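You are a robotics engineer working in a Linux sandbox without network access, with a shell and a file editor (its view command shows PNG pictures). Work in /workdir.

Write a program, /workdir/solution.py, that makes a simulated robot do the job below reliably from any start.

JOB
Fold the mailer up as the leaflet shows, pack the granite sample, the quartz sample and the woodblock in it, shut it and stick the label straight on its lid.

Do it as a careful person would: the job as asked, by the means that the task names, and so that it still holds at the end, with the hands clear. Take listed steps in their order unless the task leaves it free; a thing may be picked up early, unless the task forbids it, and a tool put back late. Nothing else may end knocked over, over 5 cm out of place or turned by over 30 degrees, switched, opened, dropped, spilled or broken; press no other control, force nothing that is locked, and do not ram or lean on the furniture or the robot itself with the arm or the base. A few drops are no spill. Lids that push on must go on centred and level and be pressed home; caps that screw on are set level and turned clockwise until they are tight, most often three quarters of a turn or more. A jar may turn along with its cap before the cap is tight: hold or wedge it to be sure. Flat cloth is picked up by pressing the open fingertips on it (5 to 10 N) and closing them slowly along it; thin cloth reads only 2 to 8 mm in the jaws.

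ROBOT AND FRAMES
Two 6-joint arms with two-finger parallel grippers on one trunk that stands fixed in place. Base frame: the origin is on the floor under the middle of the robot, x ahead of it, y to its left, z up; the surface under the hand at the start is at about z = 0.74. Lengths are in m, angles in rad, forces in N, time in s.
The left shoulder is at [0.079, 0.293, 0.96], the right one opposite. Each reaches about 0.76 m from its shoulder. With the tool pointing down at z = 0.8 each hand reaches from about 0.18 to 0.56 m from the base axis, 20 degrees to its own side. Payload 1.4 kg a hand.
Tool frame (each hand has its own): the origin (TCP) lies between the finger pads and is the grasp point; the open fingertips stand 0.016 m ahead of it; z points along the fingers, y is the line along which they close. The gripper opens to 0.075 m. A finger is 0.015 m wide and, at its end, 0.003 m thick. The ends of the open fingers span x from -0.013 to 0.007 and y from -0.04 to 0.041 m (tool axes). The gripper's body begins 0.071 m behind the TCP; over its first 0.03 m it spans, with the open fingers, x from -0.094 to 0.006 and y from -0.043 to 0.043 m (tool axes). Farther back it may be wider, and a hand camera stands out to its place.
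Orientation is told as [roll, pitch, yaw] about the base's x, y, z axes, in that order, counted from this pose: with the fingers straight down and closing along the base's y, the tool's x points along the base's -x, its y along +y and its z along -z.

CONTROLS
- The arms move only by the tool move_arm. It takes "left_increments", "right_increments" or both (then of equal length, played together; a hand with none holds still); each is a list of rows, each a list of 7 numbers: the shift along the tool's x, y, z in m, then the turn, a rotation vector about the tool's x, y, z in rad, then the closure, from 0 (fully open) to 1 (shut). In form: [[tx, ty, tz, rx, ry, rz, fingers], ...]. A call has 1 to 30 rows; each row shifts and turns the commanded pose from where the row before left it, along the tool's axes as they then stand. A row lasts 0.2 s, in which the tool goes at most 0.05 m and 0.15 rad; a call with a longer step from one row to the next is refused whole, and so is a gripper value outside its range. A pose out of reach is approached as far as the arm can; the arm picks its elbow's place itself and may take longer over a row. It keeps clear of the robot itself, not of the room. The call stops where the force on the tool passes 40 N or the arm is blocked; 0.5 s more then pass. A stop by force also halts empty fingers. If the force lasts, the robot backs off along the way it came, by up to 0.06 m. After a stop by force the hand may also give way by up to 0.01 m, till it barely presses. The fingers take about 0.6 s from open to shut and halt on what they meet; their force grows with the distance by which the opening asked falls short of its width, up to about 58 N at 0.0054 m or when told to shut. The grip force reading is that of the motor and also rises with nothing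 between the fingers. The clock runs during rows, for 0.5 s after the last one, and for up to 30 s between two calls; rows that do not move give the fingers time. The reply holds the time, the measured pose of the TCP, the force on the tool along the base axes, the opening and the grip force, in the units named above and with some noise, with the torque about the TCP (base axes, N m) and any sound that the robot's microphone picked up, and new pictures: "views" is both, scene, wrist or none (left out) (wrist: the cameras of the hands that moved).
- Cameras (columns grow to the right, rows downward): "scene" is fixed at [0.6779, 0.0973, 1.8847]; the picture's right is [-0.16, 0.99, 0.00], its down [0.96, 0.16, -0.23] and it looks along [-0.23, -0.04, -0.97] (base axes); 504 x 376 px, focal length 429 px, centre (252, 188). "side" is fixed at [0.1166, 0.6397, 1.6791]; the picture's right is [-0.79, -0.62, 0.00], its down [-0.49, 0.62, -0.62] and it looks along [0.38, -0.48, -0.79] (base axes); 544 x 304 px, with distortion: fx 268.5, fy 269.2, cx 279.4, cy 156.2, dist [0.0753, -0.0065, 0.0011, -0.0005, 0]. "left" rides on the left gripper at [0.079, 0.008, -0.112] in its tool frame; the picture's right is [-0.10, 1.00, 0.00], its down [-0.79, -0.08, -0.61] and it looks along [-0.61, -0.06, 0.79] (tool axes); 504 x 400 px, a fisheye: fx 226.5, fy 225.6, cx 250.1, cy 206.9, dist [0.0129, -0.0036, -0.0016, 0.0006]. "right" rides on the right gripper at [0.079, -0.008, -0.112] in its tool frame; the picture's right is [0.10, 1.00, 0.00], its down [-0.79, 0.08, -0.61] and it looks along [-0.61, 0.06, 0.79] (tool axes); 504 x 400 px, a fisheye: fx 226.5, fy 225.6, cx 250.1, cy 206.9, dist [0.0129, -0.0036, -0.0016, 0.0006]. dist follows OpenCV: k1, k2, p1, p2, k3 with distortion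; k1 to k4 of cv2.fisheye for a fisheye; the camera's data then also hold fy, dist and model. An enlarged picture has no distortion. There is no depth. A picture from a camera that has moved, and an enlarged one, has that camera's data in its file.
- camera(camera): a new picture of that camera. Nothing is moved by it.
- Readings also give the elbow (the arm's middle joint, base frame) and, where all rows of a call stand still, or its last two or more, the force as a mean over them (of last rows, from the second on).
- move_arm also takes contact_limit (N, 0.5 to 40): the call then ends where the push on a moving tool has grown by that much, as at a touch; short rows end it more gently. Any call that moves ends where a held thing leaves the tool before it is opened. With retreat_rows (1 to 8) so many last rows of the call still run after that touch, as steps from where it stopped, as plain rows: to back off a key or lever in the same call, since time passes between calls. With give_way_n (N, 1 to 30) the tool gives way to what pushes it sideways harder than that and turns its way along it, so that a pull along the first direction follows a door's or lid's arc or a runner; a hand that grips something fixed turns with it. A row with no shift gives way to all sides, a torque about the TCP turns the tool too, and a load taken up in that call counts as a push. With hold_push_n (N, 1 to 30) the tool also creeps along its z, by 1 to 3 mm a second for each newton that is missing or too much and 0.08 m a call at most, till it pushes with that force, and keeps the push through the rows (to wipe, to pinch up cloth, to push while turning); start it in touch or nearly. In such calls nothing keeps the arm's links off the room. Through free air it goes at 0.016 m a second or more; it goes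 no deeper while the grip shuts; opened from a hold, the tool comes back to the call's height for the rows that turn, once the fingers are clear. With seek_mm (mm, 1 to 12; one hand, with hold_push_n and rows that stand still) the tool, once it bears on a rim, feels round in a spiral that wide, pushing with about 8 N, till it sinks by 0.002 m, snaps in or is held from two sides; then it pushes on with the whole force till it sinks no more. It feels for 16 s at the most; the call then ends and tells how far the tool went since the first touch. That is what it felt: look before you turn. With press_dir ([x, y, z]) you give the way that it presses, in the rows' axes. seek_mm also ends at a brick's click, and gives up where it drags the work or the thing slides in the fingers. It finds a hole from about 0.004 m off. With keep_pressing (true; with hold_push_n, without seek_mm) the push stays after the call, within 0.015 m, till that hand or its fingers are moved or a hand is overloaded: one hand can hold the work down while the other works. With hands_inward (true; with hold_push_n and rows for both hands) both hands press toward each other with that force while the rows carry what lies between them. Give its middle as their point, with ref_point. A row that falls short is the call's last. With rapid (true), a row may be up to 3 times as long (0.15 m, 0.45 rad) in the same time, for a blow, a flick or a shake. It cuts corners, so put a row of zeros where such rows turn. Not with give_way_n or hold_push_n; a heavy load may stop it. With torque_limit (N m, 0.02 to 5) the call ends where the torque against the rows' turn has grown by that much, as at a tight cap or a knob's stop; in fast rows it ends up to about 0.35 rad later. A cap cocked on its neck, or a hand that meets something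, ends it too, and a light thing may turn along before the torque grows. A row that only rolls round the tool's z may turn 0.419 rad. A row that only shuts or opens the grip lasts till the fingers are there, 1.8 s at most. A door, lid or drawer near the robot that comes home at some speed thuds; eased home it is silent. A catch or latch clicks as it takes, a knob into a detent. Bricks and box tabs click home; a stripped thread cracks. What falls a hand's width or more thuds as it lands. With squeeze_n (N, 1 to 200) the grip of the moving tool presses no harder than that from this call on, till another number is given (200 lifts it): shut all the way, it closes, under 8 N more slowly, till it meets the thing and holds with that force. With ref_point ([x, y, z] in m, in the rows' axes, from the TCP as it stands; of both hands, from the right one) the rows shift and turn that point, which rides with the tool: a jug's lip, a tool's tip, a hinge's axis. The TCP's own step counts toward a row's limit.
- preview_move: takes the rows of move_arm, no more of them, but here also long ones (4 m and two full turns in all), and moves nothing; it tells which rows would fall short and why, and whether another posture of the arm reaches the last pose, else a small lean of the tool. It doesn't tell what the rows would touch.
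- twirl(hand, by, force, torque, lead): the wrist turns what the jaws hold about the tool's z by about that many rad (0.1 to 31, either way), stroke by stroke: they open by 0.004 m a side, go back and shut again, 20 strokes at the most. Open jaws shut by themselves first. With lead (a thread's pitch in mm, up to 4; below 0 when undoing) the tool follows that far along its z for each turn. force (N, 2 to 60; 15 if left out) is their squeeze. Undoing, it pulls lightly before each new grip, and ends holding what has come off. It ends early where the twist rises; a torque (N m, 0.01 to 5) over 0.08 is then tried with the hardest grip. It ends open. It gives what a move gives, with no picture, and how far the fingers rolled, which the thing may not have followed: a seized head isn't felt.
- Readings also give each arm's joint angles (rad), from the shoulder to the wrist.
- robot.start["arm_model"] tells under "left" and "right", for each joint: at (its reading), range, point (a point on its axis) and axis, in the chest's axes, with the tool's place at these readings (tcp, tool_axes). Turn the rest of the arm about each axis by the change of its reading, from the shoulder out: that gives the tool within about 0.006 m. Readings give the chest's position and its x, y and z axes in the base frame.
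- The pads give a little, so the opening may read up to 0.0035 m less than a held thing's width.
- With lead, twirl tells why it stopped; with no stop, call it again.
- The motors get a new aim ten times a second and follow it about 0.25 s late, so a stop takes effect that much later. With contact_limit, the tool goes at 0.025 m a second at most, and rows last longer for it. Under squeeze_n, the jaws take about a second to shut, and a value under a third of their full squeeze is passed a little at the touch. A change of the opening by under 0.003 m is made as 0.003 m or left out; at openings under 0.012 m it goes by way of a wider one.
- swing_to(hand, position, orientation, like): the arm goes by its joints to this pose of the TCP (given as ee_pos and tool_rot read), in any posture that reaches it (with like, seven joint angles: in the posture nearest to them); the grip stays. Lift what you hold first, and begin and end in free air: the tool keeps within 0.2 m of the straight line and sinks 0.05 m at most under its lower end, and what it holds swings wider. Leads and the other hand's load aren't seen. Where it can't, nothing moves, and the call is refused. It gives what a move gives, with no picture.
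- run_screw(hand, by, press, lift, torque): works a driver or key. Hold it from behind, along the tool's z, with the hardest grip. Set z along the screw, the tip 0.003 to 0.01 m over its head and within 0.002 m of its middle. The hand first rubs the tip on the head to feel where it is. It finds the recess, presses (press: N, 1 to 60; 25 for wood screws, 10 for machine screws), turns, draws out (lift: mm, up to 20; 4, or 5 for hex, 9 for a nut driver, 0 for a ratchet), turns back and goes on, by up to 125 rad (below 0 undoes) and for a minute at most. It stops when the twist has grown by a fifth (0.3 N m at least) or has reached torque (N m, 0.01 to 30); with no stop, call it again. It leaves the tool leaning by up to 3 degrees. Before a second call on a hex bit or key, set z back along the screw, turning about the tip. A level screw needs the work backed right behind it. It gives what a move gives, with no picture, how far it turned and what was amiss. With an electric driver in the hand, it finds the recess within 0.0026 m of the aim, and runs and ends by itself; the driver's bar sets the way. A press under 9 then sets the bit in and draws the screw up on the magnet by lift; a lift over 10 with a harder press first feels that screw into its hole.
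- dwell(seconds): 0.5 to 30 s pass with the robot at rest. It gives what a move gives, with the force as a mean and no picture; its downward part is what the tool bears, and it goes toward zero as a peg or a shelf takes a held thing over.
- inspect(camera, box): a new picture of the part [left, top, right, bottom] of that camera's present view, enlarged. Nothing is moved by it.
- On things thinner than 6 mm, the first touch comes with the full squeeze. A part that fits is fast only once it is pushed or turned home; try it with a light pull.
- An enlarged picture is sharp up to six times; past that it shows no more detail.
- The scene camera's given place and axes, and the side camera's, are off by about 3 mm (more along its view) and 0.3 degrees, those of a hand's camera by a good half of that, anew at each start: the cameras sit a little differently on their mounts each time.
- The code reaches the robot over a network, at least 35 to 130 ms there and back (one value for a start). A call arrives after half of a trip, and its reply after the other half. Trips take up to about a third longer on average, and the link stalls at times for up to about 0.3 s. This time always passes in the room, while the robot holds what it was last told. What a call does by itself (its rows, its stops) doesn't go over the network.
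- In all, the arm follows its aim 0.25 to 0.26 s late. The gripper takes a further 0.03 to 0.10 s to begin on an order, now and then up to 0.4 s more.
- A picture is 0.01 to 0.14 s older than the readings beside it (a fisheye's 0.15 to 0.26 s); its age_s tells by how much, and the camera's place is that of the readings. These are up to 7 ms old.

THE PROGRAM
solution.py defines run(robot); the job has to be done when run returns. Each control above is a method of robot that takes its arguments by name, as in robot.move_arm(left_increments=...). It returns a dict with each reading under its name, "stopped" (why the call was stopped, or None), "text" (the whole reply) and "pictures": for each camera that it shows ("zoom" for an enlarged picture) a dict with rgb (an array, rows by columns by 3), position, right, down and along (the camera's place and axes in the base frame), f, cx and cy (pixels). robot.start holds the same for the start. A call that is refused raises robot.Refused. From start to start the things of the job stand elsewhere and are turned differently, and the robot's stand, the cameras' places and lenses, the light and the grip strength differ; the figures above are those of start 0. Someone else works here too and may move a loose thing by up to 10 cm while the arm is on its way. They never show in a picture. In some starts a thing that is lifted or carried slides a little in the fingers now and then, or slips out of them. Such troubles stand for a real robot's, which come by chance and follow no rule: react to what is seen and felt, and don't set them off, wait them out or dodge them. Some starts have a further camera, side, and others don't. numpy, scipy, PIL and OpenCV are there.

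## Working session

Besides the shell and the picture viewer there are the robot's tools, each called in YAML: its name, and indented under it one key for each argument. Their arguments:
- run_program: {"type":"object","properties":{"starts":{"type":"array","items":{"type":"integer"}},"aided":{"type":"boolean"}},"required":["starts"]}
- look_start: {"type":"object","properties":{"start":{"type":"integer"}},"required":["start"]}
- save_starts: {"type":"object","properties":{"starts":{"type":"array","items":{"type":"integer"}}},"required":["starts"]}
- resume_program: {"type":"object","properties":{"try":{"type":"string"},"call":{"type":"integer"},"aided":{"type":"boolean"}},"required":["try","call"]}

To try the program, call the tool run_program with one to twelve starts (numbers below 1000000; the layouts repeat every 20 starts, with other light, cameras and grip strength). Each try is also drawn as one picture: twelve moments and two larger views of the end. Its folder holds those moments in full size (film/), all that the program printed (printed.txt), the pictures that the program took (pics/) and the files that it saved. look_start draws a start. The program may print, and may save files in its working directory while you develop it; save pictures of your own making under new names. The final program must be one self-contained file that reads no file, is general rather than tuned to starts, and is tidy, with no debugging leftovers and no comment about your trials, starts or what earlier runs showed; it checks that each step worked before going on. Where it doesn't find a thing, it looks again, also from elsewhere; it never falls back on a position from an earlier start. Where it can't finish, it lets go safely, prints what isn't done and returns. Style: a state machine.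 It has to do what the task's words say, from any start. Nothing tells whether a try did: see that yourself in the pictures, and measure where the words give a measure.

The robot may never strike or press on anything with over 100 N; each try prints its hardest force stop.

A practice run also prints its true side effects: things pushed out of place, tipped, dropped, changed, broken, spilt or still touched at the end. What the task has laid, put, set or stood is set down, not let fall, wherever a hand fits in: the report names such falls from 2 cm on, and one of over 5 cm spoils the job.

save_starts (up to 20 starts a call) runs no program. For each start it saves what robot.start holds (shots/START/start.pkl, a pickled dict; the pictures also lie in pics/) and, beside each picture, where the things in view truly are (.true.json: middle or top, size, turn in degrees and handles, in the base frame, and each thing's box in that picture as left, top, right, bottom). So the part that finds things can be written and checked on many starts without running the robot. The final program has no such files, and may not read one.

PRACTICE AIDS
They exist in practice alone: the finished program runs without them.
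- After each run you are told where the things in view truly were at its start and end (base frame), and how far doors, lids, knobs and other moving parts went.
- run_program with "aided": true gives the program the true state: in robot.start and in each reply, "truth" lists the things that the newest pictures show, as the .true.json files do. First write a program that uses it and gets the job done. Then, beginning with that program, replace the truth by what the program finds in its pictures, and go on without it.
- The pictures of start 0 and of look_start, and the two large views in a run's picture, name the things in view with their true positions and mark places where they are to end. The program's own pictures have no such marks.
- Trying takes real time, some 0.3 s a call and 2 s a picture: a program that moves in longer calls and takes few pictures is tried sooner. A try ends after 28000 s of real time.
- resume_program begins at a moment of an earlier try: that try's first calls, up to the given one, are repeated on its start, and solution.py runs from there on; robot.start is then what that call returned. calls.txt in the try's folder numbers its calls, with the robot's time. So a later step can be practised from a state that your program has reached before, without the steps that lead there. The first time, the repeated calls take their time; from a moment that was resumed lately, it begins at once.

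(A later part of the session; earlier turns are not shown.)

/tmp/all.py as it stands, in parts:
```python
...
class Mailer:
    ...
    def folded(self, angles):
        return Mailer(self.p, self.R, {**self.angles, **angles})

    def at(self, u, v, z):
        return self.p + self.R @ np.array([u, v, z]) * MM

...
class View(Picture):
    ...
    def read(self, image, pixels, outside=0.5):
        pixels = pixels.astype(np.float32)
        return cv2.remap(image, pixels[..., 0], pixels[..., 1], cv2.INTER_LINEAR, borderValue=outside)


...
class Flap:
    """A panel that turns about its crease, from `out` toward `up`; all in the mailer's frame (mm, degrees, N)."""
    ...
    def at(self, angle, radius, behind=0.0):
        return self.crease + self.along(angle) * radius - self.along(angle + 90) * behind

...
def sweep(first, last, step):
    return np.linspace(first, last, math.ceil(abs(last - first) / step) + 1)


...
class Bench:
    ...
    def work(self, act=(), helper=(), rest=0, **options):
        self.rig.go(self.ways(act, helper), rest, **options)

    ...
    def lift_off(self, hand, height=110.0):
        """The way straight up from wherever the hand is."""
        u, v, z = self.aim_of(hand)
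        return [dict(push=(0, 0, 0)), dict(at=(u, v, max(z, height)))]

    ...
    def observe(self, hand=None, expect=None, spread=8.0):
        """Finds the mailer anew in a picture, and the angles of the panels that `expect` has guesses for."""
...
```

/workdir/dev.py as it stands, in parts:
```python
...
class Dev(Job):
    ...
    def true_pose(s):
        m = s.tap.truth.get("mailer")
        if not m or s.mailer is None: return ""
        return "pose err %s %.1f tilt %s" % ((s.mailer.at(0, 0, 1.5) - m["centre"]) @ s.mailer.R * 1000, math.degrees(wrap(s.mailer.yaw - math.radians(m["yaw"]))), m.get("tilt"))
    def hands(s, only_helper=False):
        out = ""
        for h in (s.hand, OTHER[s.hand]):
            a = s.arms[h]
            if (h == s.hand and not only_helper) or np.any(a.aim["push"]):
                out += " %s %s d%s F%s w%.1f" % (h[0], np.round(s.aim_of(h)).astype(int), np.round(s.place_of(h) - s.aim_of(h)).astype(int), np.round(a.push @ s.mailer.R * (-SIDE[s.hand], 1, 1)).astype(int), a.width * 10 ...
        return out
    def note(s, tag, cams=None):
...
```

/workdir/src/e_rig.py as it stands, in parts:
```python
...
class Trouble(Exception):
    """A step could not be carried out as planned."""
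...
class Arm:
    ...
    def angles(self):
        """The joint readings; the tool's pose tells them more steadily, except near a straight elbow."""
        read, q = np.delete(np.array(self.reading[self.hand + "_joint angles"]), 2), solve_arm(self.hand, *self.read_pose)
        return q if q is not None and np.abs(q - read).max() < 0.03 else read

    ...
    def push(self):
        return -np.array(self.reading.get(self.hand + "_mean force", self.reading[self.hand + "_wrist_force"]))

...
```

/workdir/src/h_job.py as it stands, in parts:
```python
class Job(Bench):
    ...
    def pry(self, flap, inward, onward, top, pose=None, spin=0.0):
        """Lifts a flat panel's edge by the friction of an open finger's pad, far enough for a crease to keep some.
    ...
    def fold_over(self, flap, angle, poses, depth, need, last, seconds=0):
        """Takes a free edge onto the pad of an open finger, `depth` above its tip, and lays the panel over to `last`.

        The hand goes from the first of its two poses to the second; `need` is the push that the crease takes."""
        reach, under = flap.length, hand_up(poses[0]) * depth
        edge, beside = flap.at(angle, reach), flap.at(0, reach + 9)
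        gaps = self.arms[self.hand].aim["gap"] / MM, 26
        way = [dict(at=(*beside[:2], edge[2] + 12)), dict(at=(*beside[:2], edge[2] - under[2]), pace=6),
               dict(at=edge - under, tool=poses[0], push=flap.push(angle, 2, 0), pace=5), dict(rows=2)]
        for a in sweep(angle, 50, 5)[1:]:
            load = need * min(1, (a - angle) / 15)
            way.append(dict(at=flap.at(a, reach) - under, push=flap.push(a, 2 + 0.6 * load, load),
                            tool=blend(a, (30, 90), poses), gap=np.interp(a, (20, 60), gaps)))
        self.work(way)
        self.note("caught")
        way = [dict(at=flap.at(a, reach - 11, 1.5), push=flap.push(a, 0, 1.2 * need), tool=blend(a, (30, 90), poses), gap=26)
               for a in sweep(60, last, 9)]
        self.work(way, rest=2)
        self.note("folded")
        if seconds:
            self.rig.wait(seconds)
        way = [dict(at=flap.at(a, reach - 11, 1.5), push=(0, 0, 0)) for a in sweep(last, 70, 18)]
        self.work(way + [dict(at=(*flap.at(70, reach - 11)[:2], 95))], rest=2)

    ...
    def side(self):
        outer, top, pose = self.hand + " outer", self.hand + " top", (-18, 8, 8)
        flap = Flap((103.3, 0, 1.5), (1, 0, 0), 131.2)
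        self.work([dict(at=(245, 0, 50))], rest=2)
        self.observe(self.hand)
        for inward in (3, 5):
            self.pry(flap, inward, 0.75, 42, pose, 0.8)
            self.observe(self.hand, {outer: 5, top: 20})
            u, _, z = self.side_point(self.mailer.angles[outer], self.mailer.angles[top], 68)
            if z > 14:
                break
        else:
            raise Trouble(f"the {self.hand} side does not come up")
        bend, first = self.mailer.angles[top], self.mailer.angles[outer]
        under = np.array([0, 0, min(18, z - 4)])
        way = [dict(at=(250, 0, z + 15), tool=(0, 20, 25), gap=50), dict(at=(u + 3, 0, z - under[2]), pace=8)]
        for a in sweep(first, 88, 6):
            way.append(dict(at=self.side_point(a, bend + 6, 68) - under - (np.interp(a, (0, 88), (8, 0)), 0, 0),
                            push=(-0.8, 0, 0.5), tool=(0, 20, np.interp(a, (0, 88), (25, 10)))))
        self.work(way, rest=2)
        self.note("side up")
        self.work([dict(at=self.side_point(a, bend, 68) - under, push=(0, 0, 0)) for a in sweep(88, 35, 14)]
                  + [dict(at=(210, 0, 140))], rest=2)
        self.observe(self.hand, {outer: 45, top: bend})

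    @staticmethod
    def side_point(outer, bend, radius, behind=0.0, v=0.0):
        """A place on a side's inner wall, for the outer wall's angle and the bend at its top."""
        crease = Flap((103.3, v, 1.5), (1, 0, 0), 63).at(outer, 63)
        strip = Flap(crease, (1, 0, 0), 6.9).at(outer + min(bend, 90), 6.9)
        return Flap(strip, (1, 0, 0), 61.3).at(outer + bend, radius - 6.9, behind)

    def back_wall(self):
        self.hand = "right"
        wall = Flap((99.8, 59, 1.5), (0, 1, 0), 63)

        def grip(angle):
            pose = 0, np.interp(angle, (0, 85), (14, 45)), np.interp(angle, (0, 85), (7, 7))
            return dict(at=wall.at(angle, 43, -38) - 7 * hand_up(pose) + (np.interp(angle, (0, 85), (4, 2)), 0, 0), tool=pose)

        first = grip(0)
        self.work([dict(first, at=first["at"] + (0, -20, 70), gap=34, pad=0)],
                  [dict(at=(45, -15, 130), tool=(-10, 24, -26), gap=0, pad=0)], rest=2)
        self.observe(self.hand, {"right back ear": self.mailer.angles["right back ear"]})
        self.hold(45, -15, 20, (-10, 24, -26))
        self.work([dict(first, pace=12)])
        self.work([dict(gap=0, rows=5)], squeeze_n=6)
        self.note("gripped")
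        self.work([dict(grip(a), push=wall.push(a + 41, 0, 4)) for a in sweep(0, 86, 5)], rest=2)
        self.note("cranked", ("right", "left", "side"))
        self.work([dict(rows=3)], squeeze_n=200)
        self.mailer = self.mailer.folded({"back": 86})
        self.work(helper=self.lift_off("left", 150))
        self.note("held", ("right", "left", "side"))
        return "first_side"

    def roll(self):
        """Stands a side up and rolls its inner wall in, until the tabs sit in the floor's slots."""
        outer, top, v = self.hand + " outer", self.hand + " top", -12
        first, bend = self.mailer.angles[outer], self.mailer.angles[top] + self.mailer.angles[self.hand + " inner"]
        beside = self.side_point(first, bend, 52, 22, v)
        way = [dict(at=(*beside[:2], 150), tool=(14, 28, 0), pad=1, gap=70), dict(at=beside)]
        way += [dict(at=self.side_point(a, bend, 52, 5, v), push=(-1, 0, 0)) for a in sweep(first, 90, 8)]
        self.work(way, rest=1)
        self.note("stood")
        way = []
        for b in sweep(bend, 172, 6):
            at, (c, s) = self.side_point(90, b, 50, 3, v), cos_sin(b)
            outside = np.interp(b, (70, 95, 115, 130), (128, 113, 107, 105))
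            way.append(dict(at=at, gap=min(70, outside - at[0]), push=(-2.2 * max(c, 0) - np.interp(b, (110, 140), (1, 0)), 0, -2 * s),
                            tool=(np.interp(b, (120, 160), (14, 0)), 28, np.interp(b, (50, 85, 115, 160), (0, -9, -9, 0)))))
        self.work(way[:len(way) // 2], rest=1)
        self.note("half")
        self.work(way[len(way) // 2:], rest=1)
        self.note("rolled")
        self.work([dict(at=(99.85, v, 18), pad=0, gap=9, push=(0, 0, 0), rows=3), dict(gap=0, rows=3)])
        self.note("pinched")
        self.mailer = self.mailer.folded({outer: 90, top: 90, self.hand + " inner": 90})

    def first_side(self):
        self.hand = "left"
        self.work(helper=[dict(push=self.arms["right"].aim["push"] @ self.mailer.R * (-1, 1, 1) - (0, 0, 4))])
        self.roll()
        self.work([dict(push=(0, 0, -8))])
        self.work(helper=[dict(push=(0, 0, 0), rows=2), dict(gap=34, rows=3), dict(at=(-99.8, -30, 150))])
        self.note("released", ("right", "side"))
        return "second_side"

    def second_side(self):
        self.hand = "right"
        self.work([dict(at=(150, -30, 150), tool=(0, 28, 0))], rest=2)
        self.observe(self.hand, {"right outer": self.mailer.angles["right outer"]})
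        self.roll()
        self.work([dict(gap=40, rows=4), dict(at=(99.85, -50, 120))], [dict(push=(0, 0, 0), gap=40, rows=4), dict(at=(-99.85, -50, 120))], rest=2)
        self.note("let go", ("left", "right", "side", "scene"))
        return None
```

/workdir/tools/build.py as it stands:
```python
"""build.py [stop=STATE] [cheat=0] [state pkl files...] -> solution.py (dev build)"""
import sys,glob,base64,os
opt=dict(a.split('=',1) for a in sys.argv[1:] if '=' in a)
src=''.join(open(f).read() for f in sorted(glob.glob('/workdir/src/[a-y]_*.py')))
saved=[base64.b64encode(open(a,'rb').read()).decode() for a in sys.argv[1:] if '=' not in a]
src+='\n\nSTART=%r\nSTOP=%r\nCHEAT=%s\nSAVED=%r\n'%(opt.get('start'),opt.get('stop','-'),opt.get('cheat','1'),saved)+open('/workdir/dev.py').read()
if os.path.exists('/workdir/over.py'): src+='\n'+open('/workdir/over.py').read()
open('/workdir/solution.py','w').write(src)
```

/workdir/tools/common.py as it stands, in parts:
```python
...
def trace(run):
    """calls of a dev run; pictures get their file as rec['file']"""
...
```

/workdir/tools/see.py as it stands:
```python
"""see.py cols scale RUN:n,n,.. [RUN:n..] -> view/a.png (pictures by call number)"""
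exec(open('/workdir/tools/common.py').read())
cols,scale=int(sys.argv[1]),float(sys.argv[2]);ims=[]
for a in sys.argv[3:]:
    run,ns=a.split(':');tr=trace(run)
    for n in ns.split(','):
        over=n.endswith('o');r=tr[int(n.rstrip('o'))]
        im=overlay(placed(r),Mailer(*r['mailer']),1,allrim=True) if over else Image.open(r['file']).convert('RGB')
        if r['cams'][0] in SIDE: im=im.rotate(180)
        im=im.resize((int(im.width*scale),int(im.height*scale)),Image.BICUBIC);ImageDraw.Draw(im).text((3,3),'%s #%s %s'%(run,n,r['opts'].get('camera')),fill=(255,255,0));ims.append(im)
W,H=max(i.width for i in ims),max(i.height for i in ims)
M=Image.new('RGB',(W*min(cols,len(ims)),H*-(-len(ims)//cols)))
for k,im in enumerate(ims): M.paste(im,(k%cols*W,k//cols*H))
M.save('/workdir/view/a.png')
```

```bash
cd /workdir; python - <<'E'
s=open('src/h_job.py').read()
a=s.index("        for inward in (3, 5):\n            self.pry(flap, inward, 0.75");b=s.index("    @staticmethod\n    def side_point")
s=s[:a]+'''        for inward in (5, 6):
            self.pry(flap, inward, 0.75, 42, pose, 0.8)
            self.observe(self.hand, {outer: 4, top: 18})
            bend = self.mailer.angles[top] + self.mailer.angles[self.hand + " inner"]
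            u, _, z = self.side_point(self.mailer.angles[outer], bend, 68) - flap.crease
            if z > 6:
                break
        else:
            raise Trouble(f"the {self.hand} side does not come up")
        self.fold_over(Flap(flap.crease, flap.out, math.hypot(u, z) - 1), math.degrees(math.atan2(z, u)),
                       [(0, 24, 25), (0, 24, 14)], min(15, z - 1.5), 0.7, 102 + bend / 2)
        self.observe(self.hand, {outer: 45, top: self.mailer.angles[top]})

'''+s[b:]
s=s.replace("dict(at=(*flap.at(70, reach - 11)[:2], 95))","dict(at=(*flap.at(70, reach - 11)[:2], reach + 32))")
open('src/h_job.py','w').write(s)
E
ls runs/024_start2/*.pkl; python tools/build.py runs/024_start2/state_165_sides.pkl; python tools/dry.py sides 0.395,0.06 0.395,-0.03 0.395,0.11 fron:75 lfe:85 rfe:85 lbe:85 rbe:85 stop=first_side
```

```text
runs/024_start2/state_165_sides.pkl
runs/024_start2/trace.pkl
-- 0.395,0.06
   fold_over:926<side:1019 r n=27 r:ri=-4@6 r:rt=-4@6 r:ro=-4@8
   fold_over:926<side:1019 l n=27 l:li=-4@6 l:lt=-4@6 l:lo=-4@8
sides 60 s
   back_wall:1044 r n=5 r:rbe=-3@4
   back_wall:1046 r n=21 hh'=12@8 r:rbe=-3@8
   back_wall:1050 r n=9 hh'=10@8 l:lid=1@0
back_wall 18 s
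-- 0.395,-0.03
   fold_over:926<side:1019 r n=27 r:ri=-4@6 r:rt=-4@6 r:ro=-4@8
   fold_over:926<side:1019 l n=27 l:li=-4@6 l:lt=-4@6 l:lo=-4@8
sides 61 s
   back_wall:1044 r n=5 r:rbe=-3@4
   back_wall:1046 r n=21 hh'=12@8 r:rbe=-3@8
   back_wall:1050 r n=9 hh'=13@4 l:lid=1@0
back_wall 18 s
-- 0.395,0.11
   fold_over:926<side:1019 r n=27 r:ri=-4@6 r:rt=-4@6 r:ro=-4@8
   fold_over:926<side:1019 l n=27 l:li=-4@6 l:lt=-4@6 l:lo=-4@8
sides 60 s
   back_wall:1044 r n=5 r:rbe=-3@4
   back_wall:1046 r n=21 hh'=12@8 r:rbe=-3@8
   back_wall:1050 r n=9 hh=13@8 hh'=7@8 l:lid=1@0
back_wall 18 s
```

resume_program:
  try: "024_start2"
  call: 165
  aided: true

```text
start 2: the program ran to its end; ended at 413 s after 79 calls; force stops 0; side effects: none; picture: runs/025_start2/film.png
truly, at the start (base frame, m): mailer middle [0.415, 0.061, 0.741], turned -70.0 degrees; granite sample middle [0.54, 0.474, 0.749], turned 45.0 degrees; mailer inside top [0.418, 0.063, 0.743], turned -70.0 degrees; quartz sample middle [0.612, 0.324, 0.749], turned 15.0 degrees; woodblock middle [0.342, -0.261, 0.749], turned -23.0 degrees; label middle [0.596, -0.253, 0.815], turned -88.0 degrees; mailer right front ear middle [0.373, -0.088, 0.741], turned to -0.0 degrees (shut 90.0, open 0.0); mailer front wall middle [0.33, 0.031, 0.741], turned to 0.0 degrees (shut 90.0, open 0.0); mailer right outer wall middle [0.46, -0.066, 0.741], turned to -0.0 degrees (shut 90.0, open 0.0); mailer right wall top middle [0.472, -0.099, 0.741], turned to 0.0 degrees (shut 90.0, open 0.0); mailer right inner wall middle [0.484, -0.131, 0.741], turned to 0.0 degrees (shut 90.0, open 0.0); mailer right back ear middle [0.541, -0.027, 0.741], turned to 0.0 degrees (shut 90.0, open 0.0);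 mailer left front ear middle [0.288, 0.15, 0.741], turned to -0.0 degrees (shut 90.0, open 0.0); mailer back wall middle [0.5, 0.092, 0.741], turned to -0.0 degrees (shut 90.0, open 0.0); mailer left inner wall middle [0.345, 0.253, 0.741], turned to 0.0 degrees (shut 90.0, open 0.0); mailer left outer wall middle [0.369, 0.188, 0.741], turned to -0.0 degrees (shut 90.0, open 0.0)
truly, at the end (base frame, m): mailer middle [0.367, 0.068, 0.762], turned -97.0 degrees; granite sample middle [0.54, 0.474, 0.749], turned 45.0 degrees; mailer inside top [0.371, 0.068, 0.762], turned -97.0 degrees; quartz sample middle [0.612, 0.324, 0.749], turned 15.0 degrees; woodblock middle [0.342, -0.261, 0.749], turned -23.0 degrees; label middle [0.596, -0.253, 0.815], turned -88.0 degrees; mailer right front ear middle [0.324, -0.03, 0.815], turned to 82.8 degrees (shut 90.0, open 0.0); mailer left front ear middle [0.348, 0.182, 0.815], turned to 66.7 degrees (shut 90.0, open 0.0); mailer right inner wall middle [0.381, -0.051, 0.837], turned to 63.9 degrees (shut 90.0, open 0.0); mailer right wall top middle [0.369, -0.072, 0.815], turned to 18.2 degrees (shut 90.0, open 0.0); mailer right outer wall middle [0.361, -0.053, 0.787], turned to 56.7 degrees (shut 90.0, open 0.0); mailer front wall middle [0.311, 0.076, 0.814], turned to 65.8 degrees (shut 90.0, open 0.0); mailer left outer wall middle [0.39, 0.196, 0.779], turned to 33.2 degrees (shut 90.0, open 0.0); mailer left wall top middle [0.4, 0.224, 0.797], turned to 12.4 degrees (shut 90.0, open 0.0); mailer left inner wall middle [0.412, 0.246, 0.82], turned to 0.5 degrees (shut 90.0, open 0.0); mailer right back ear middle [0.439, -0.044, 0.768], turned to 85.4 degrees (shut 90.0, open 0.0)
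truly, parts that move: mailer right front ear turns from 90 (shut) to 0 (open) degrees: -0 at the start, -1.1 to 156.8 on the way, 82.8 at the end; mailer front wall turns from 90 (shut) to 0 (open) degrees: 0 at the start, 0 to 82 on the way, 65.8 at the end; mailer right outer wall turns from 90 (shut) to 0 (open) degrees: -0 at the start, -0 to 98.6 on the way, 56.7 at the end; mailer right wall top turns from 90 (shut) to 0 (open) degrees: 0 at the start, 0 to 48.7 on the way, 18.2 at the end; mailer right inner wall turns from 90 (shut) to 0 (open) degrees: 0 at the start, -1.6 to 107.6 on the way, 63.9 at the end; mailer right back ear turns from 90 (shut) to 0 (open) degrees: 0 at the start, 0 to 162.2 on the way, 85.4 at the end; mailer left front ear turns from 90 (shut) to 0 (open) degrees: -0 at the start, -1.1 to 161.5 on the way, 66.7 at the end; mailer back wall turns from 90 (shut) to 0 (open) degrees: -0 at the start, -0 to 53.2 on the way, 52.5 at the end
```

```bash
cd /workdir; cut -c1-280 runs/025_start2/log.txt | sed 's/pose err//; s/tilt 0//'
```

```text
== sides #165 t274
hold l [-50   8   4] d[ 2 -1  1] F[ -1   1 -19] w0.0
  look #169 right n=231   [ 0.6 -0.1 -0.7] -0.0 
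pried #172 t291 r [197   0  85] d[-30   3 -13] F[-1  1  0] w70.1 l [-51   9   5] d[ 2 -1  1] F[  0   1 -19] w0.0 | fron=75 lfe=85 lbe=85 rfe=83 rbe=85 rt=12 ri=-2 |  [ 0.6 -0.1 -0.7] -0.0 
  look #174 right n=195 ro 1/0 rt 10/12  [ 3.  -0.2 -1.4] -0.1 
caught #176 t299 r [182   4  92] d[-3 -2 -1] F[-2  1  0] w36.9 l [-53   9   6] d[ 1 -1  1] F[  0   0 -18] w0.0 | fron=75 lfe=85 lbe=85 rfe=83 ro=30 rt=30 ri=9 |  [ 3.  -0.2 -1.4] -0.1 
folded #178 t301 r [ 70   0 115] d[-1  1  3] F[-2  1 -1] w26.0 l [-53   9   6] d[ 1 -1  1] F[  0   0 -18] w0.0 | fron=75 lfe=85 lbe=85 rfe=89 ro=89 rt=28 ri=8 |  [ 3.  -0.2 -1.4] -0.1 
  look #180 right n=379 ro 44/? rt 13/14  [-0.8 -0.4 -0.2] -0.1 
hold r [-50   8   4] d[ 0 -4  2] F[  1   1 -17] w0.0
  look #185 left n=222   [-1.7 -0.  -1.3] -0.4 
pried #188 t321 l [197   0  85] d[-27   3 -13] F[-1  1  0] w70.1 r [-51   8   5] d[ 0 -3  3] F[  1   1 -18] w0.0 | fron=75 lfe=85 lbe=85 lt=13 li=-2 rfe=83 rbe=85 ro=42 rt=14 |  [-1.7 -0.  -1.3] -0.4 
  look #190 left n=192 lo 1/0 lt 11/13  [-1.7  0.4 -1.3] -0.3 
caught #192 t329 l [181   4  91] d[-3 -1 -1] F[-2  0  2] w36.9 r [-51   7   5] d[ 0 -3  3] F[  1   0 -18] w0.0 | fron=75 lfe=85 lo=30 lt=33 li=10 rfe=83 rbe=85 ro=42 rt=14 |  [-1.7  0.4 -1.3] -0.3 
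folded #194 t331 l [ 69   0 115] d[-3  2  1] F[-1  1  0] w25.8 r [-51   7   5] d[ 0 -3  3] F[  1   0 -18] w0.0 | fron=75 lfe=94 lo=91 lt=28 li=8 rfe=83 rbe=85 ro=42 rt=14 |  [-1.7  0.4 -1.3] -0.3 
  look #196 left n=329 lo 46/? lt 13/14  [-0.3 -1.2 -0.5] -0.6 
== back_wall #198 t337
  look #200 right n=251 rbe 85/85  [1.  2.  0.5] -0.3 
hold l [ 45 -15   4] d[-1 -2  1] F[  1   0 -21] w0.0
gripped #204 t348 r [103 104  33] d[ 1  1 -1] F[0 0 0] w2.7 l [ 45 -15   4] d[-1 -3  1] F[  1   1 -23] w0.0 | fron=75 lfe=85 rfe=83 rbe=84 ro=42 rt=14 ri=1 |  [1.  2.  0.5] -0.3 
cranked #206 t352 r [101  29  42] d[ 6 20 14] F[-1 -6 -3] w2.5 l [ 45 -15   4] d[ 1 -9  1] F[  1   1 -24] w0.0 | fron=75 back=53 lfe=85 rfe=83 rbe=83 ro=41 rt=14 ri=1 |  [-1.   6.   0.5] 2.7 
held #211 t356 r [101  29  42] d[ 1 15 15] F[-2 -4 -6] w2.5 | fron=75 back=52 lfe=85 rfe=83 rbe=82 ro=41 rt=14 ri=1 |  [ 4.  12.   0.5] 2.7 
== first_side #214 t358
stood #217 t363 l [ 95 -12 116] d[-6 -1  1] F[-1  0  0] w69.9 r [-101   29   42] d[-1 14 14] F[ 1 -4 -8] w2.5 | lfe=85 lbe=85 lt=13 li=1 rfe=83 rbe=82 ro=41 rt=14 ri=1 |  [ 5.  12.   0.5] 2.7 
half #219 t367 l [ 53 -12  67] d[-5 -5 -5] F[ 0  1 -1] w61.2 r [-101   29   42] d[-1 14 14] F[ 1 -3 -9] w2.5 | lfe=85 lbe=85 lo=38 lt=13 rfe=83 rbe=82 ro=41 rt=14 ri=1 |  [ 5.  12.   0.5] 2.7 
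rolled #221 t371 l [ 87 -12  22] d[ 0 -3 -3] F[ 1  1 -1] w17.3 r [-101   29   42] d[-1 13 14] F[ 1 -3 -9] w2.5 | lfe=67 lbe=85 lo=36 lt=13 rfe=83 rbe=82 ro=41 rt=14 ri=1 |  [ 5.  13.   0.5] 2.7 
pinched #223 t373 l [100 -12  18] d[ 0 -2 -3] F[0 0 0] w0.0 r [-101   29   42] d[-1 13 14] F[ 1 -3 -9] w2.5 | lfe=67 lbe=85 lo=34 lt=13 rfe=83 rbe=82 ro=41 rt=14 ri=1 |  [ 5.  13.   0.5] 2.7 
released #226 t378 l [100 -12  18] d[  5 -21 -16] F[ 0  1 -4] w0.0 | fron=67 lfe=54 lbe=85 lo=32 lt=13 li=1 rfe=83 ro=41 rt=14 ri=1 |  [ 6.  15.  -0.5] 2.7 
== second_side #228 t379
  look #230 right n=110 fron 75/67 lfe 85/54 lo 90/32 lt 90/13 li 90/1 ro 42/41  [ 4.4 -1.8 -1.1] 2.5 
stood #232 t385 r [ 95 -12 116] d[-3  0  2] F[-2  2  1] w69.5 l [-98   4  19] d[ -5 -21 -16] F[-1  0 -3] w0.0 | fron=67 lfe=56 lbe=85 lo=33 lt=13 rfe=87 ro=84 rt=20 ri=4 |  [ 4.3 -0.8 -3.1] 2.5 tilt 1
half #234 t389 r [ 53 -12  67] d[-12   1   8] F[ 0 -1 -3] w61.9 l [-98   4  19] d[ -4 -20 -16] F[-2 -1 -4] w0.0 | fron=68 lfe=55 lo=32 lt=13 rfe=117 rbe=99 ro=98 rt=49 ri=30 |  [ 3.3  2.2 -0.1] 3.5 
rolled #236 t393 r [ 87 -12  22] d[-18  14  44] F[ -2   5 -15] w22.4 l [-98   4  19] d[ -5 -21 -16] F[-2  0 -5] w0.0 | fron=67 lfe=55 lo=33 lt=13 rfe=111 rbe=99 ro=99 rt=7 ri=99 |  [ 6.4 -2.8 -0.1] 1.5 
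pinched #238 t409 r [100 -12  18] d[-16  20  48] F[ -5   8 -22] w12.9 l [-98   4  19] d[ -8 -21 -16] F[ 0  0 -4] w0.0 | fron=68 lfe=54 lo=31 lt=13 rfe=105 rbe=96 ro=96 rt=4 ri=108 |  [ 8.4 -5.8 -0.1] -0.5 
let go #240 t412 r [100 -50 120] d[1 1 4] F[0 0 0] w40.5 | fron=66 lfe=67 lo=33 lt=12 rfe=83 rbe=85 ro=57 rt=18 ri=64 |  [  7.2  15.2 -21.1] 6.5 tilt 21
```

```bash
cd /workdir; python tools/see.py 3 1.0 025_start2:204,206,207,208,211,213
```

```text
(no output)
```

View /workdir/view/a.png

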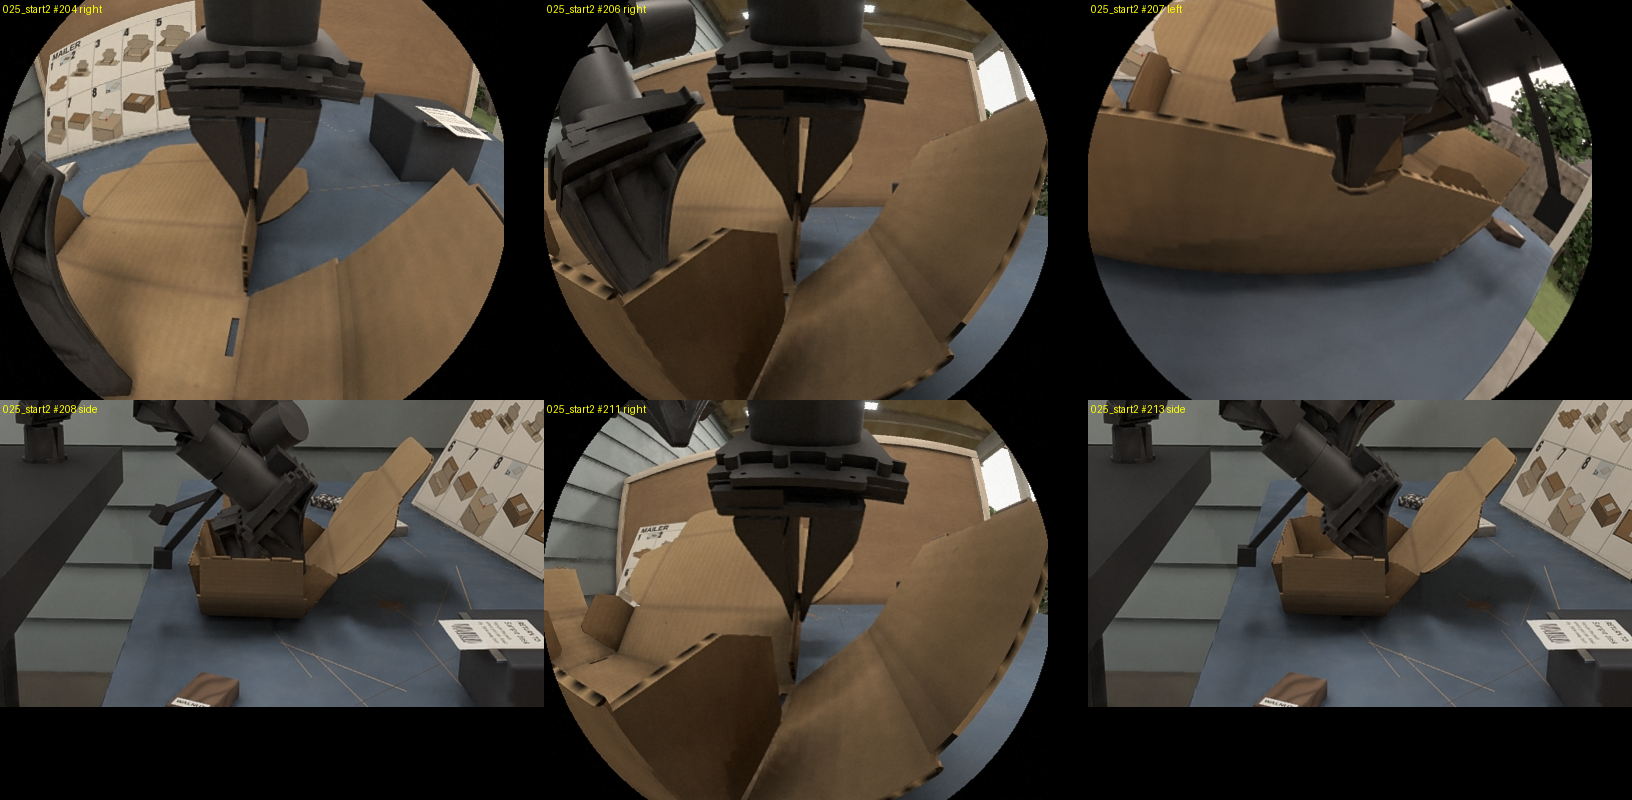

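```bash
cd /workdir; python - <<'E'
exec(open('tools/common.py').read())
tr=trace('025_start2')
for n in (202,203,205,209,210,216,218):
    r=tr[n];print(n,r['call'],r['opts'],[ (k,r.get(k)) for k in ('right_wrist_force','right_mean force','right_ft_torque','right_finger_force','right_width')])
E
```

```text
202 move_arm {} [('right_wrist_force', [-1.4, -0.6, 0.1]), ('right_mean force', None), ('right_ft_torque', [-0.01, 0.02, 0.0]), ('right_finger_force', 0.2), ('right_width', 0.0338)]
203 move_arm {'squeeze_n': 6} [('right_wrist_force', [-0.2, -0.7, 0.4]), ('right_mean force', [-0.43, -0.25, 0.08]), ('right_ft_torque', [0.01, 0.01, -0.14]), ('right_finger_force', 19.0), ('right_width', 0.0027)]
205 move_arm {} [('right_wrist_force', [6.8, -0.4, 4.6]), ('right_mean force', [5.81, -0.79, 3.48]), ('right_ft_torque', [-0.09, -0.14, 0.01]), ('right_finger_force', 19.3), ('right_width', 0.0025)]
209 move_arm {'squeeze_n': 200} [('right_wrist_force', [6.1, -0.7, 2.8]), ('right_mean force', [6.81, -0.72, 2.44]), ('right_ft_torque', [-0.09, -0.16, 0.02]), ('right_finger_force', 18.3), ('right_width', 0.0025)]
210 move_arm {} [('right_wrist_force', [3.6, -1.7, 6.2]), ('right_mean force', None), ('right_ft_torque', [-0.05, -0.08, -0.05]), ('right_finger_force', 18.8), ('right_width', 0.0025)]
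216 move_arm {} [('right_wrist_force', [3.8, -0.8, 8.1]), ('right_mean force', None), ('right_ft_torque', [-0.02, -0.12, -0.05]), ('right_finger_force', 19.2), ('right_width', 0.0025)]
218 move_arm {} [('right_wrist_force', [3.4, -0.9, 8.7]), ('right_mean force', None), ('right_ft_torque', [-0.01, -0.15, -0.03]), ('right_finger_force', 18.8), ('right_width', 0.0025)]
```

```bash
cd /workdir; python tools/see.py 3 1.0 025_start2:217,219,221,232,234,236
```

```text
(no output)
```

View /workdir/view/a.png

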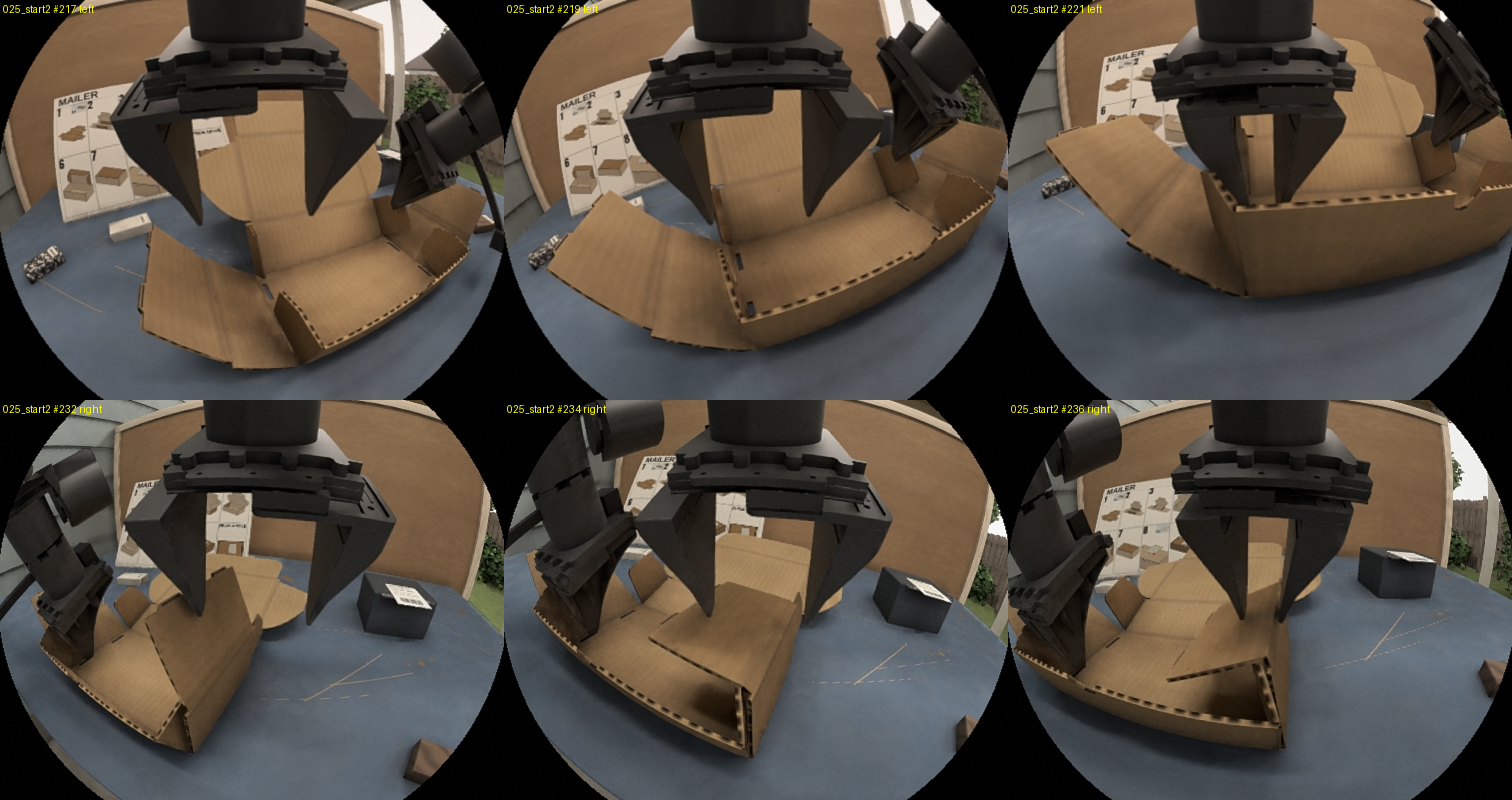

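```bash
cd /workdir; python - <<'E'
s=open('src/h_job.py').read()
a=s.index("        self.work([dict(gap=0, rows=5)], squeeze_n=6)");b=s.index("    def roll(self):")
s=s[:a]+'''        self.work([dict(gap=14, rows=2), dict(gap=1.7)], rest=4)
        self.note("gripped")
        self.work([dict(grip(a), push=wall.push(a + 41, 0, 5.2)) for a in sweep(0, 45, 5)], rest=1)
        self.note("midway")
        self.work([dict(grip(a), push=wall.push(a + 41, 0, 5.2)) for a in sweep(50, 90, 5)], rest=2)
        self.note("cranked")
        self.work([dict(push=(0, 0, -9), rows=4)], rest=2)
        self.note("pressed")
        self.mailer = self.mailer.folded({"back": 90})
        self.work(helper=self.lift_off("left", 150))
        self.note("held", ("right", "left", "side"))
        return "first_side"

'''+s[b:]
s=s.replace('''        first, bend = self.mailer.angles[outer], self.mailer.angles[top] + self.mailer.angles[self.hand + " inner"]
        beside = self.side_point(first, bend, 52, 22, v)
        way = [dict(at=(*beside[:2], 150), tool=(14, 28, 0), pad=1, gap=70), dict(at=beside)]
''','''        self.work([dict(at=(190, v, 150), tool=(14, 28, 0), pad=1, gap=70)], rest=2)
        self.observe(self.hand, {outer: self.mailer.angles[outer]})
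        first, bend = self.mailer.angles[outer], self.mailer.angles[top] + self.mailer.angles[self.hand + " inner"]
        beside = self.side_point(first, bend, 71, 0, v)[0] + 24
        way = [dict(at=(beside, v, 150)), dict(at=(beside, v, self.side_point(first, bend, 46)[2]))]
''')
s=s.replace('''        self.work(helper=[dict(push=self.arms["right"].aim["push"] @ self.mailer.R * (-1, 1, 1) - (0, 0, 4))])
''','')
s=s.replace('''        self.work([dict(at=(150, -30, 150), tool=(0, 28, 0))], rest=2)
        self.observe(self.hand, {"right outer": self.mailer.angles["right outer"]})
''','')
open('src/h_job.py','w').write(s)
d=open('dev.py').read()
d=d.replace('''F%s w%.1f" % (''','''F%s w%.1f/%.0f" % (''').replace("a.width * 1000)\n","a.width * 1000, a.reading.get(h + '_finger_force', 0))\n")
open('dev.py','w').write(d)
E
grep -n "finger_force" dev.py | head -2; python tools/build.py runs/025_start2/state_198_back_wall.pkl; python tools/dry.py back_wall 0.395,0.06 0.395,-0.03 0.395,0.11 fron:75 lfe:85 rfe:85 lbe:85 rbe:85 lo:42 ro:42 lt:14 rt:14
```

```text
56:                out += " %s %s d%s F%s w%.1f/%.0f" % (h[0], np.round(s.aim_of(h)).astype(int), np.round(s.place_of(h) - s.aim_of(h)).astype(int), np.round(a.push @ s.mailer.R * (-SIDE[s.hand], 1, 1)).astype(int), a.width * 1000, a.reading.get(h + '_finger_force', 0))
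-- 0.395,0.06
   back_wall:1044 r n=7 r:rbe=-2@2
   back_wall:1046 r n=11 hh'=12@8 r:rbe=-3@10
   back_wall:1048 r n=11 hh'=14@0 r:rbe=-1@0
   back_wall:1053 r n=9 hh'=11@8 l:lid=-4@4 l:tuck=-3@6
back_wall 22 s
   roll:1060<first_side:1084 l n=10 l:tuck=-2@0
   roll:1066<first_side:1084 l n=13 l:li=2@4
   roll:1076<first_side:1084 l n=15 l:lfe=-2@8 l:lbe=2@6
   roll:1078<first_side:1084 l n=6 l:lfe=-6@5 l:lo=3@2
   first_side:1085 l n=2 l:lfe=-6@0 l:lo=-5@0 l:lt=-5@0 l:li=-5@0
   first_side:1086 l n=10 r:rbe=-3@0
first_side 19 s
   roll:1066<second_side:1092 r n=13 r:ri=2@4
   roll:1076<second_side:1092 r n=15 r:rfe=-2@8 r:rbe=2@6
   roll:1078<second_side:1092 r n=6 r:rfe=-6@5 r:ro=3@2
   second_side:1093 r n=10 r:rfe=-1@0 r:ro=0@0 r:rt=0@0 r:ri=0@0 l:lfe=-1@0 l:lo=0@0 l:lt=0@0 l:li=0@0
second_side 17 s
-- 0.395,-0.03
   back_wall:1044 r n=7 r:rbe=-2@2
   back_wall:1046 r n=11 hh'=12@8 r:rbe=-3@10
   back_wall:1048 r n=11 hh'=14@0 r:rbe=-1@0
   back_wall:1053 r n=9 hh'=14@4 l:lid=-4@4 l:tuck=-3@6
back_wall 23 s
   roll:1060<first_side:1084 l n=10 l:tuck=-2@0
   roll:1066<first_side:1084 l n=13 l:li=2@4
   roll:1076<first_side:1084 l n=15 l:lfe=-2@8 l:lbe=2@6
   roll:1078<first_side:1084 l n=6 l:lfe=-6@5 l:lo=3@2
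   first_side:1085 l n=2 l:lfe=-6@0 l:lo=-5@0 l:lt=-5@0 l:li=-5@0
   first_side:1086 l n=10 r:rbe=-3@0
first_side 19 s
   roll:1066<second_side:1092 r n=13 r:ri=2@4
   roll:1076<second_side:1092 r n=15 r:rfe=-2@8 r:rbe=2@6
   roll:1078<second_side:1092 r n=6 r:rfe=-6@5 r:ro=3@2
   second_side:1093 r n=10 r:rfe=-1@0 r:ro=0@0 r:rt=0@0 r:ri=0@0 l:lfe=-1@0 l:lo=0@0 l:lt=0@0 l:li=0@0
second_side 17 s
-- 0.395,0.11
   back_wall:1044 r n=7 r:rbe=-2@2
   back_wall:1046 r n=11 hh'=12@8 r:rbe=-3@10
   back_wall:1048 r n=11 hh'=14@0 r:rbe=-1@0
   back_wall:1053 r n=9 hh'=7@8 l:lid=-4@4 l:tuck=-3@6
back_wall 23 s
   roll:1060<first_side:1084 l n=10 l:tuck=-2@0
   roll:1066<first_side:1084 l n=13 l:li=2@4
   roll:1076<first_side:1084 l n=15 l:lfe=-2@8 l:lbe=2@6
   roll:1078<first_side:1084 l n=6 l:lfe=-6@5 l:lo=3@2
   first_side:1085 l n=2 l:lfe=-6@0 l:lo=-5@0 l:lt=-5@0 l:li=-5@0
   first_side:1086 l n=10 r:rbe=-3@0
first_side 19 s
   roll:1066<second_side:1092 r n=13 r:ri=2@4
   roll:1076<second_side:1092 r n=15 r:rfe=-2@8 r:rbe=2@6
   roll:1078<second_side:1092 r n=6 r:rfe=-6@5 r:ro=3@2
   second_side:1093 r n=10 r:rfe=-1@0 r:ro=0@0 r:rt=0@0 r:ri=0@0 l:lfe=-1@0 l:lo=0@0 l:lt=0@0 l:li=0@0
second_side 17 s
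```

```bash
cd /workdir; python - <<'E'
s=open('src/h_job.py').read()
s=s.replace('self.work(helper=self.lift_off("left", 150))','self.work(helper=[dict(push=(0, 0, 0)), dict(at=(25, -28, 70)), dict(at=(-30, -50, 140))])')
open('src/h_job.py','w').write(s)
E
python tools/build.py runs/025_start2/state_198_back_wall.pkl; python tools/dry.py back_wall 0.395,0.11 fron:75 lfe:85 rfe:85 lbe:85 rbe:85 lo:42 ro:42 lt:14 rt:14 | head -8
```

```text
-- 0.395,0.11
   back_wall:1044 r n=7 r:rbe=-2@2
   back_wall:1046 r n=11 hh'=12@8 r:rbe=-3@10
   back_wall:1048 r n=11 hh'=14@0 r:rbe=-1@0
   back_wall:1053 r n=11 l:lid=-3@0 l:tuck=3@0
back_wall 23 s
   roll:1066<first_side:1084 l n=13 l:li=2@4
   roll:1076<first_side:1084 l n=15 l:lfe=-2@8 l:lbe=2@6
```

resume_program:
  try: "025_start2"
  call: 198
  aided: true

```text
start 2: the program ran to its end; ended at 401 s after 48 calls; force stops 0; side effects: none; picture: runs/026_start2/film.png
truly, at the start (base frame, m): mailer middle [0.415, 0.061, 0.741], turned -70.0 degrees; granite sample middle [0.54, 0.474, 0.749], turned 45.0 degrees; mailer inside top [0.418, 0.063, 0.743], turned -70.0 degrees; quartz sample middle [0.612, 0.324, 0.749], turned 15.0 degrees; woodblock middle [0.342, -0.261, 0.749], turned -23.0 degrees; label middle [0.596, -0.253, 0.815], turned -88.0 degrees; mailer right front ear middle [0.373, -0.088, 0.741], turned to -0.0 degrees (shut 90.0, open 0.0); mailer front wall middle [0.33, 0.031, 0.741], turned to 0.0 degrees (shut 90.0, open 0.0); mailer right outer wall middle [0.46, -0.066, 0.741], turned to -0.0 degrees (shut 90.0, open 0.0); mailer right wall top middle [0.472, -0.099, 0.741], turned to 0.0 degrees (shut 90.0, open 0.0); mailer right inner wall middle [0.484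, -0.131, 0.741], turned to 0.0 degrees (shut 90.0, open 0.0); mailer right back ear middle [0.541, -0.027, 0.741], turned to 0.0 degrees (shut 90.0, open 0.0); mailer left front ear middle [0.288, 0.15, 0.741], turned to -0.0 degrees (shut 90.0, open 0.0); mailer back wall middle [0.5, 0.092, 0.741], turned to -0.0 degrees (shut 90.0, open 0.0); mailer left inner wall middle [0.345, 0.253, 0.741], turned to 0.0 degrees (shut 90.0, open 0.0); mailer left outer wall middle [0.369, 0.188, 0.741], turned to -0.0 degrees (shut 90.0, open 0.0)
truly, at the end (base frame, m): mailer middle [0.34, 0.058, 0.754], turned -99.0 degrees; granite sample middle [0.54, 0.474, 0.749], turned 45.0 degrees; mailer inside top [0.344, 0.058, 0.754], turned -99.0 degrees; quartz sample middle [0.612, 0.324, 0.749], turned 15.0 degrees; woodblock middle [0.342, -0.261, 0.749], turned -23.0 degrees; label middle [0.596, -0.253, 0.815], turned -88.0 degrees; mailer right inner wall middle [0.337, -0.065, 0.832], turned to 39.8 degrees (shut 90.0, open 0.0); mailer left inner wall middle [0.372, 0.168, 0.821], turned to 73.4 degrees (shut 90.0, open 0.0); mailer left front ear middle [0.327, 0.164, 0.794], turned to 85.5 degrees (shut 90.0, open 0.0); mailer right front ear middle [0.294, -0.039, 0.794], turned to 82.9 degrees (shut 90.0, open 0.0); mailer right wall top middle [0.329, -0.084, 0.806], turned to 39.5 degrees (shut 90.0, open 0.0); mailer left wall top middle [0.373, 0.197, 0.806], turned to 31.6 degrees (shut 90.0, open 0.0); mailer right outer wall middle [0.326, -0.064, 0.778], turned to 51.8 degrees (shut 90.0, open 0.0); mailer left outer wall middle [0.364, 0.178, 0.778], turned to 52.8 degrees (shut 90.0, open 0.0); mailer front wall middle [0.285, 0.067, 0.797], turned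 to 81.3 degrees (shut 90.0, open 0.0); mailer right back ear middle [0.411, -0.056, 0.768], turned to 85.3 degrees (shut 90.0, open 0.0)
truly, parts that move: mailer right front ear turns from 90 (shut) to 0 (open) degrees: -0 at the start, -0 to 103.8 on the way, 82.9 at the end; mailer front wall turns from 90 (shut) to 0 (open) degrees: 0 at the start, 0 to 81.3 on the way, 81.3 at the end; mailer right outer wall turns from 90 (shut) to 0 (open) degrees: -0 at the start, -0 to 92.1 on the way, 51.8 at the end; mailer right wall top turns from 90 (shut) to 0 (open) degrees: 0 at the start, 0 to 73 on the way, 39.5 at the end; mailer right inner wall turns from 90 (shut) to 0 (open) degrees: 0 at the start, -1.6 to 77.9 on the way, 39.8 at the end; mailer right back ear turns from 90 (shut) to 0 (open) degrees: 0 at the start, 0 to 91.8 on the way, 85.3 at the end; mailer left front ear turns from 90 (shut) to 0 (open) degrees: -0 at the start, -0 to 109.1 on the way, 85.5 at the end; mailer back wall turns from 90 (shut) to 0 (open) degrees: -0 at the start, -0 to 37.1 on the way, 11 at the end
```

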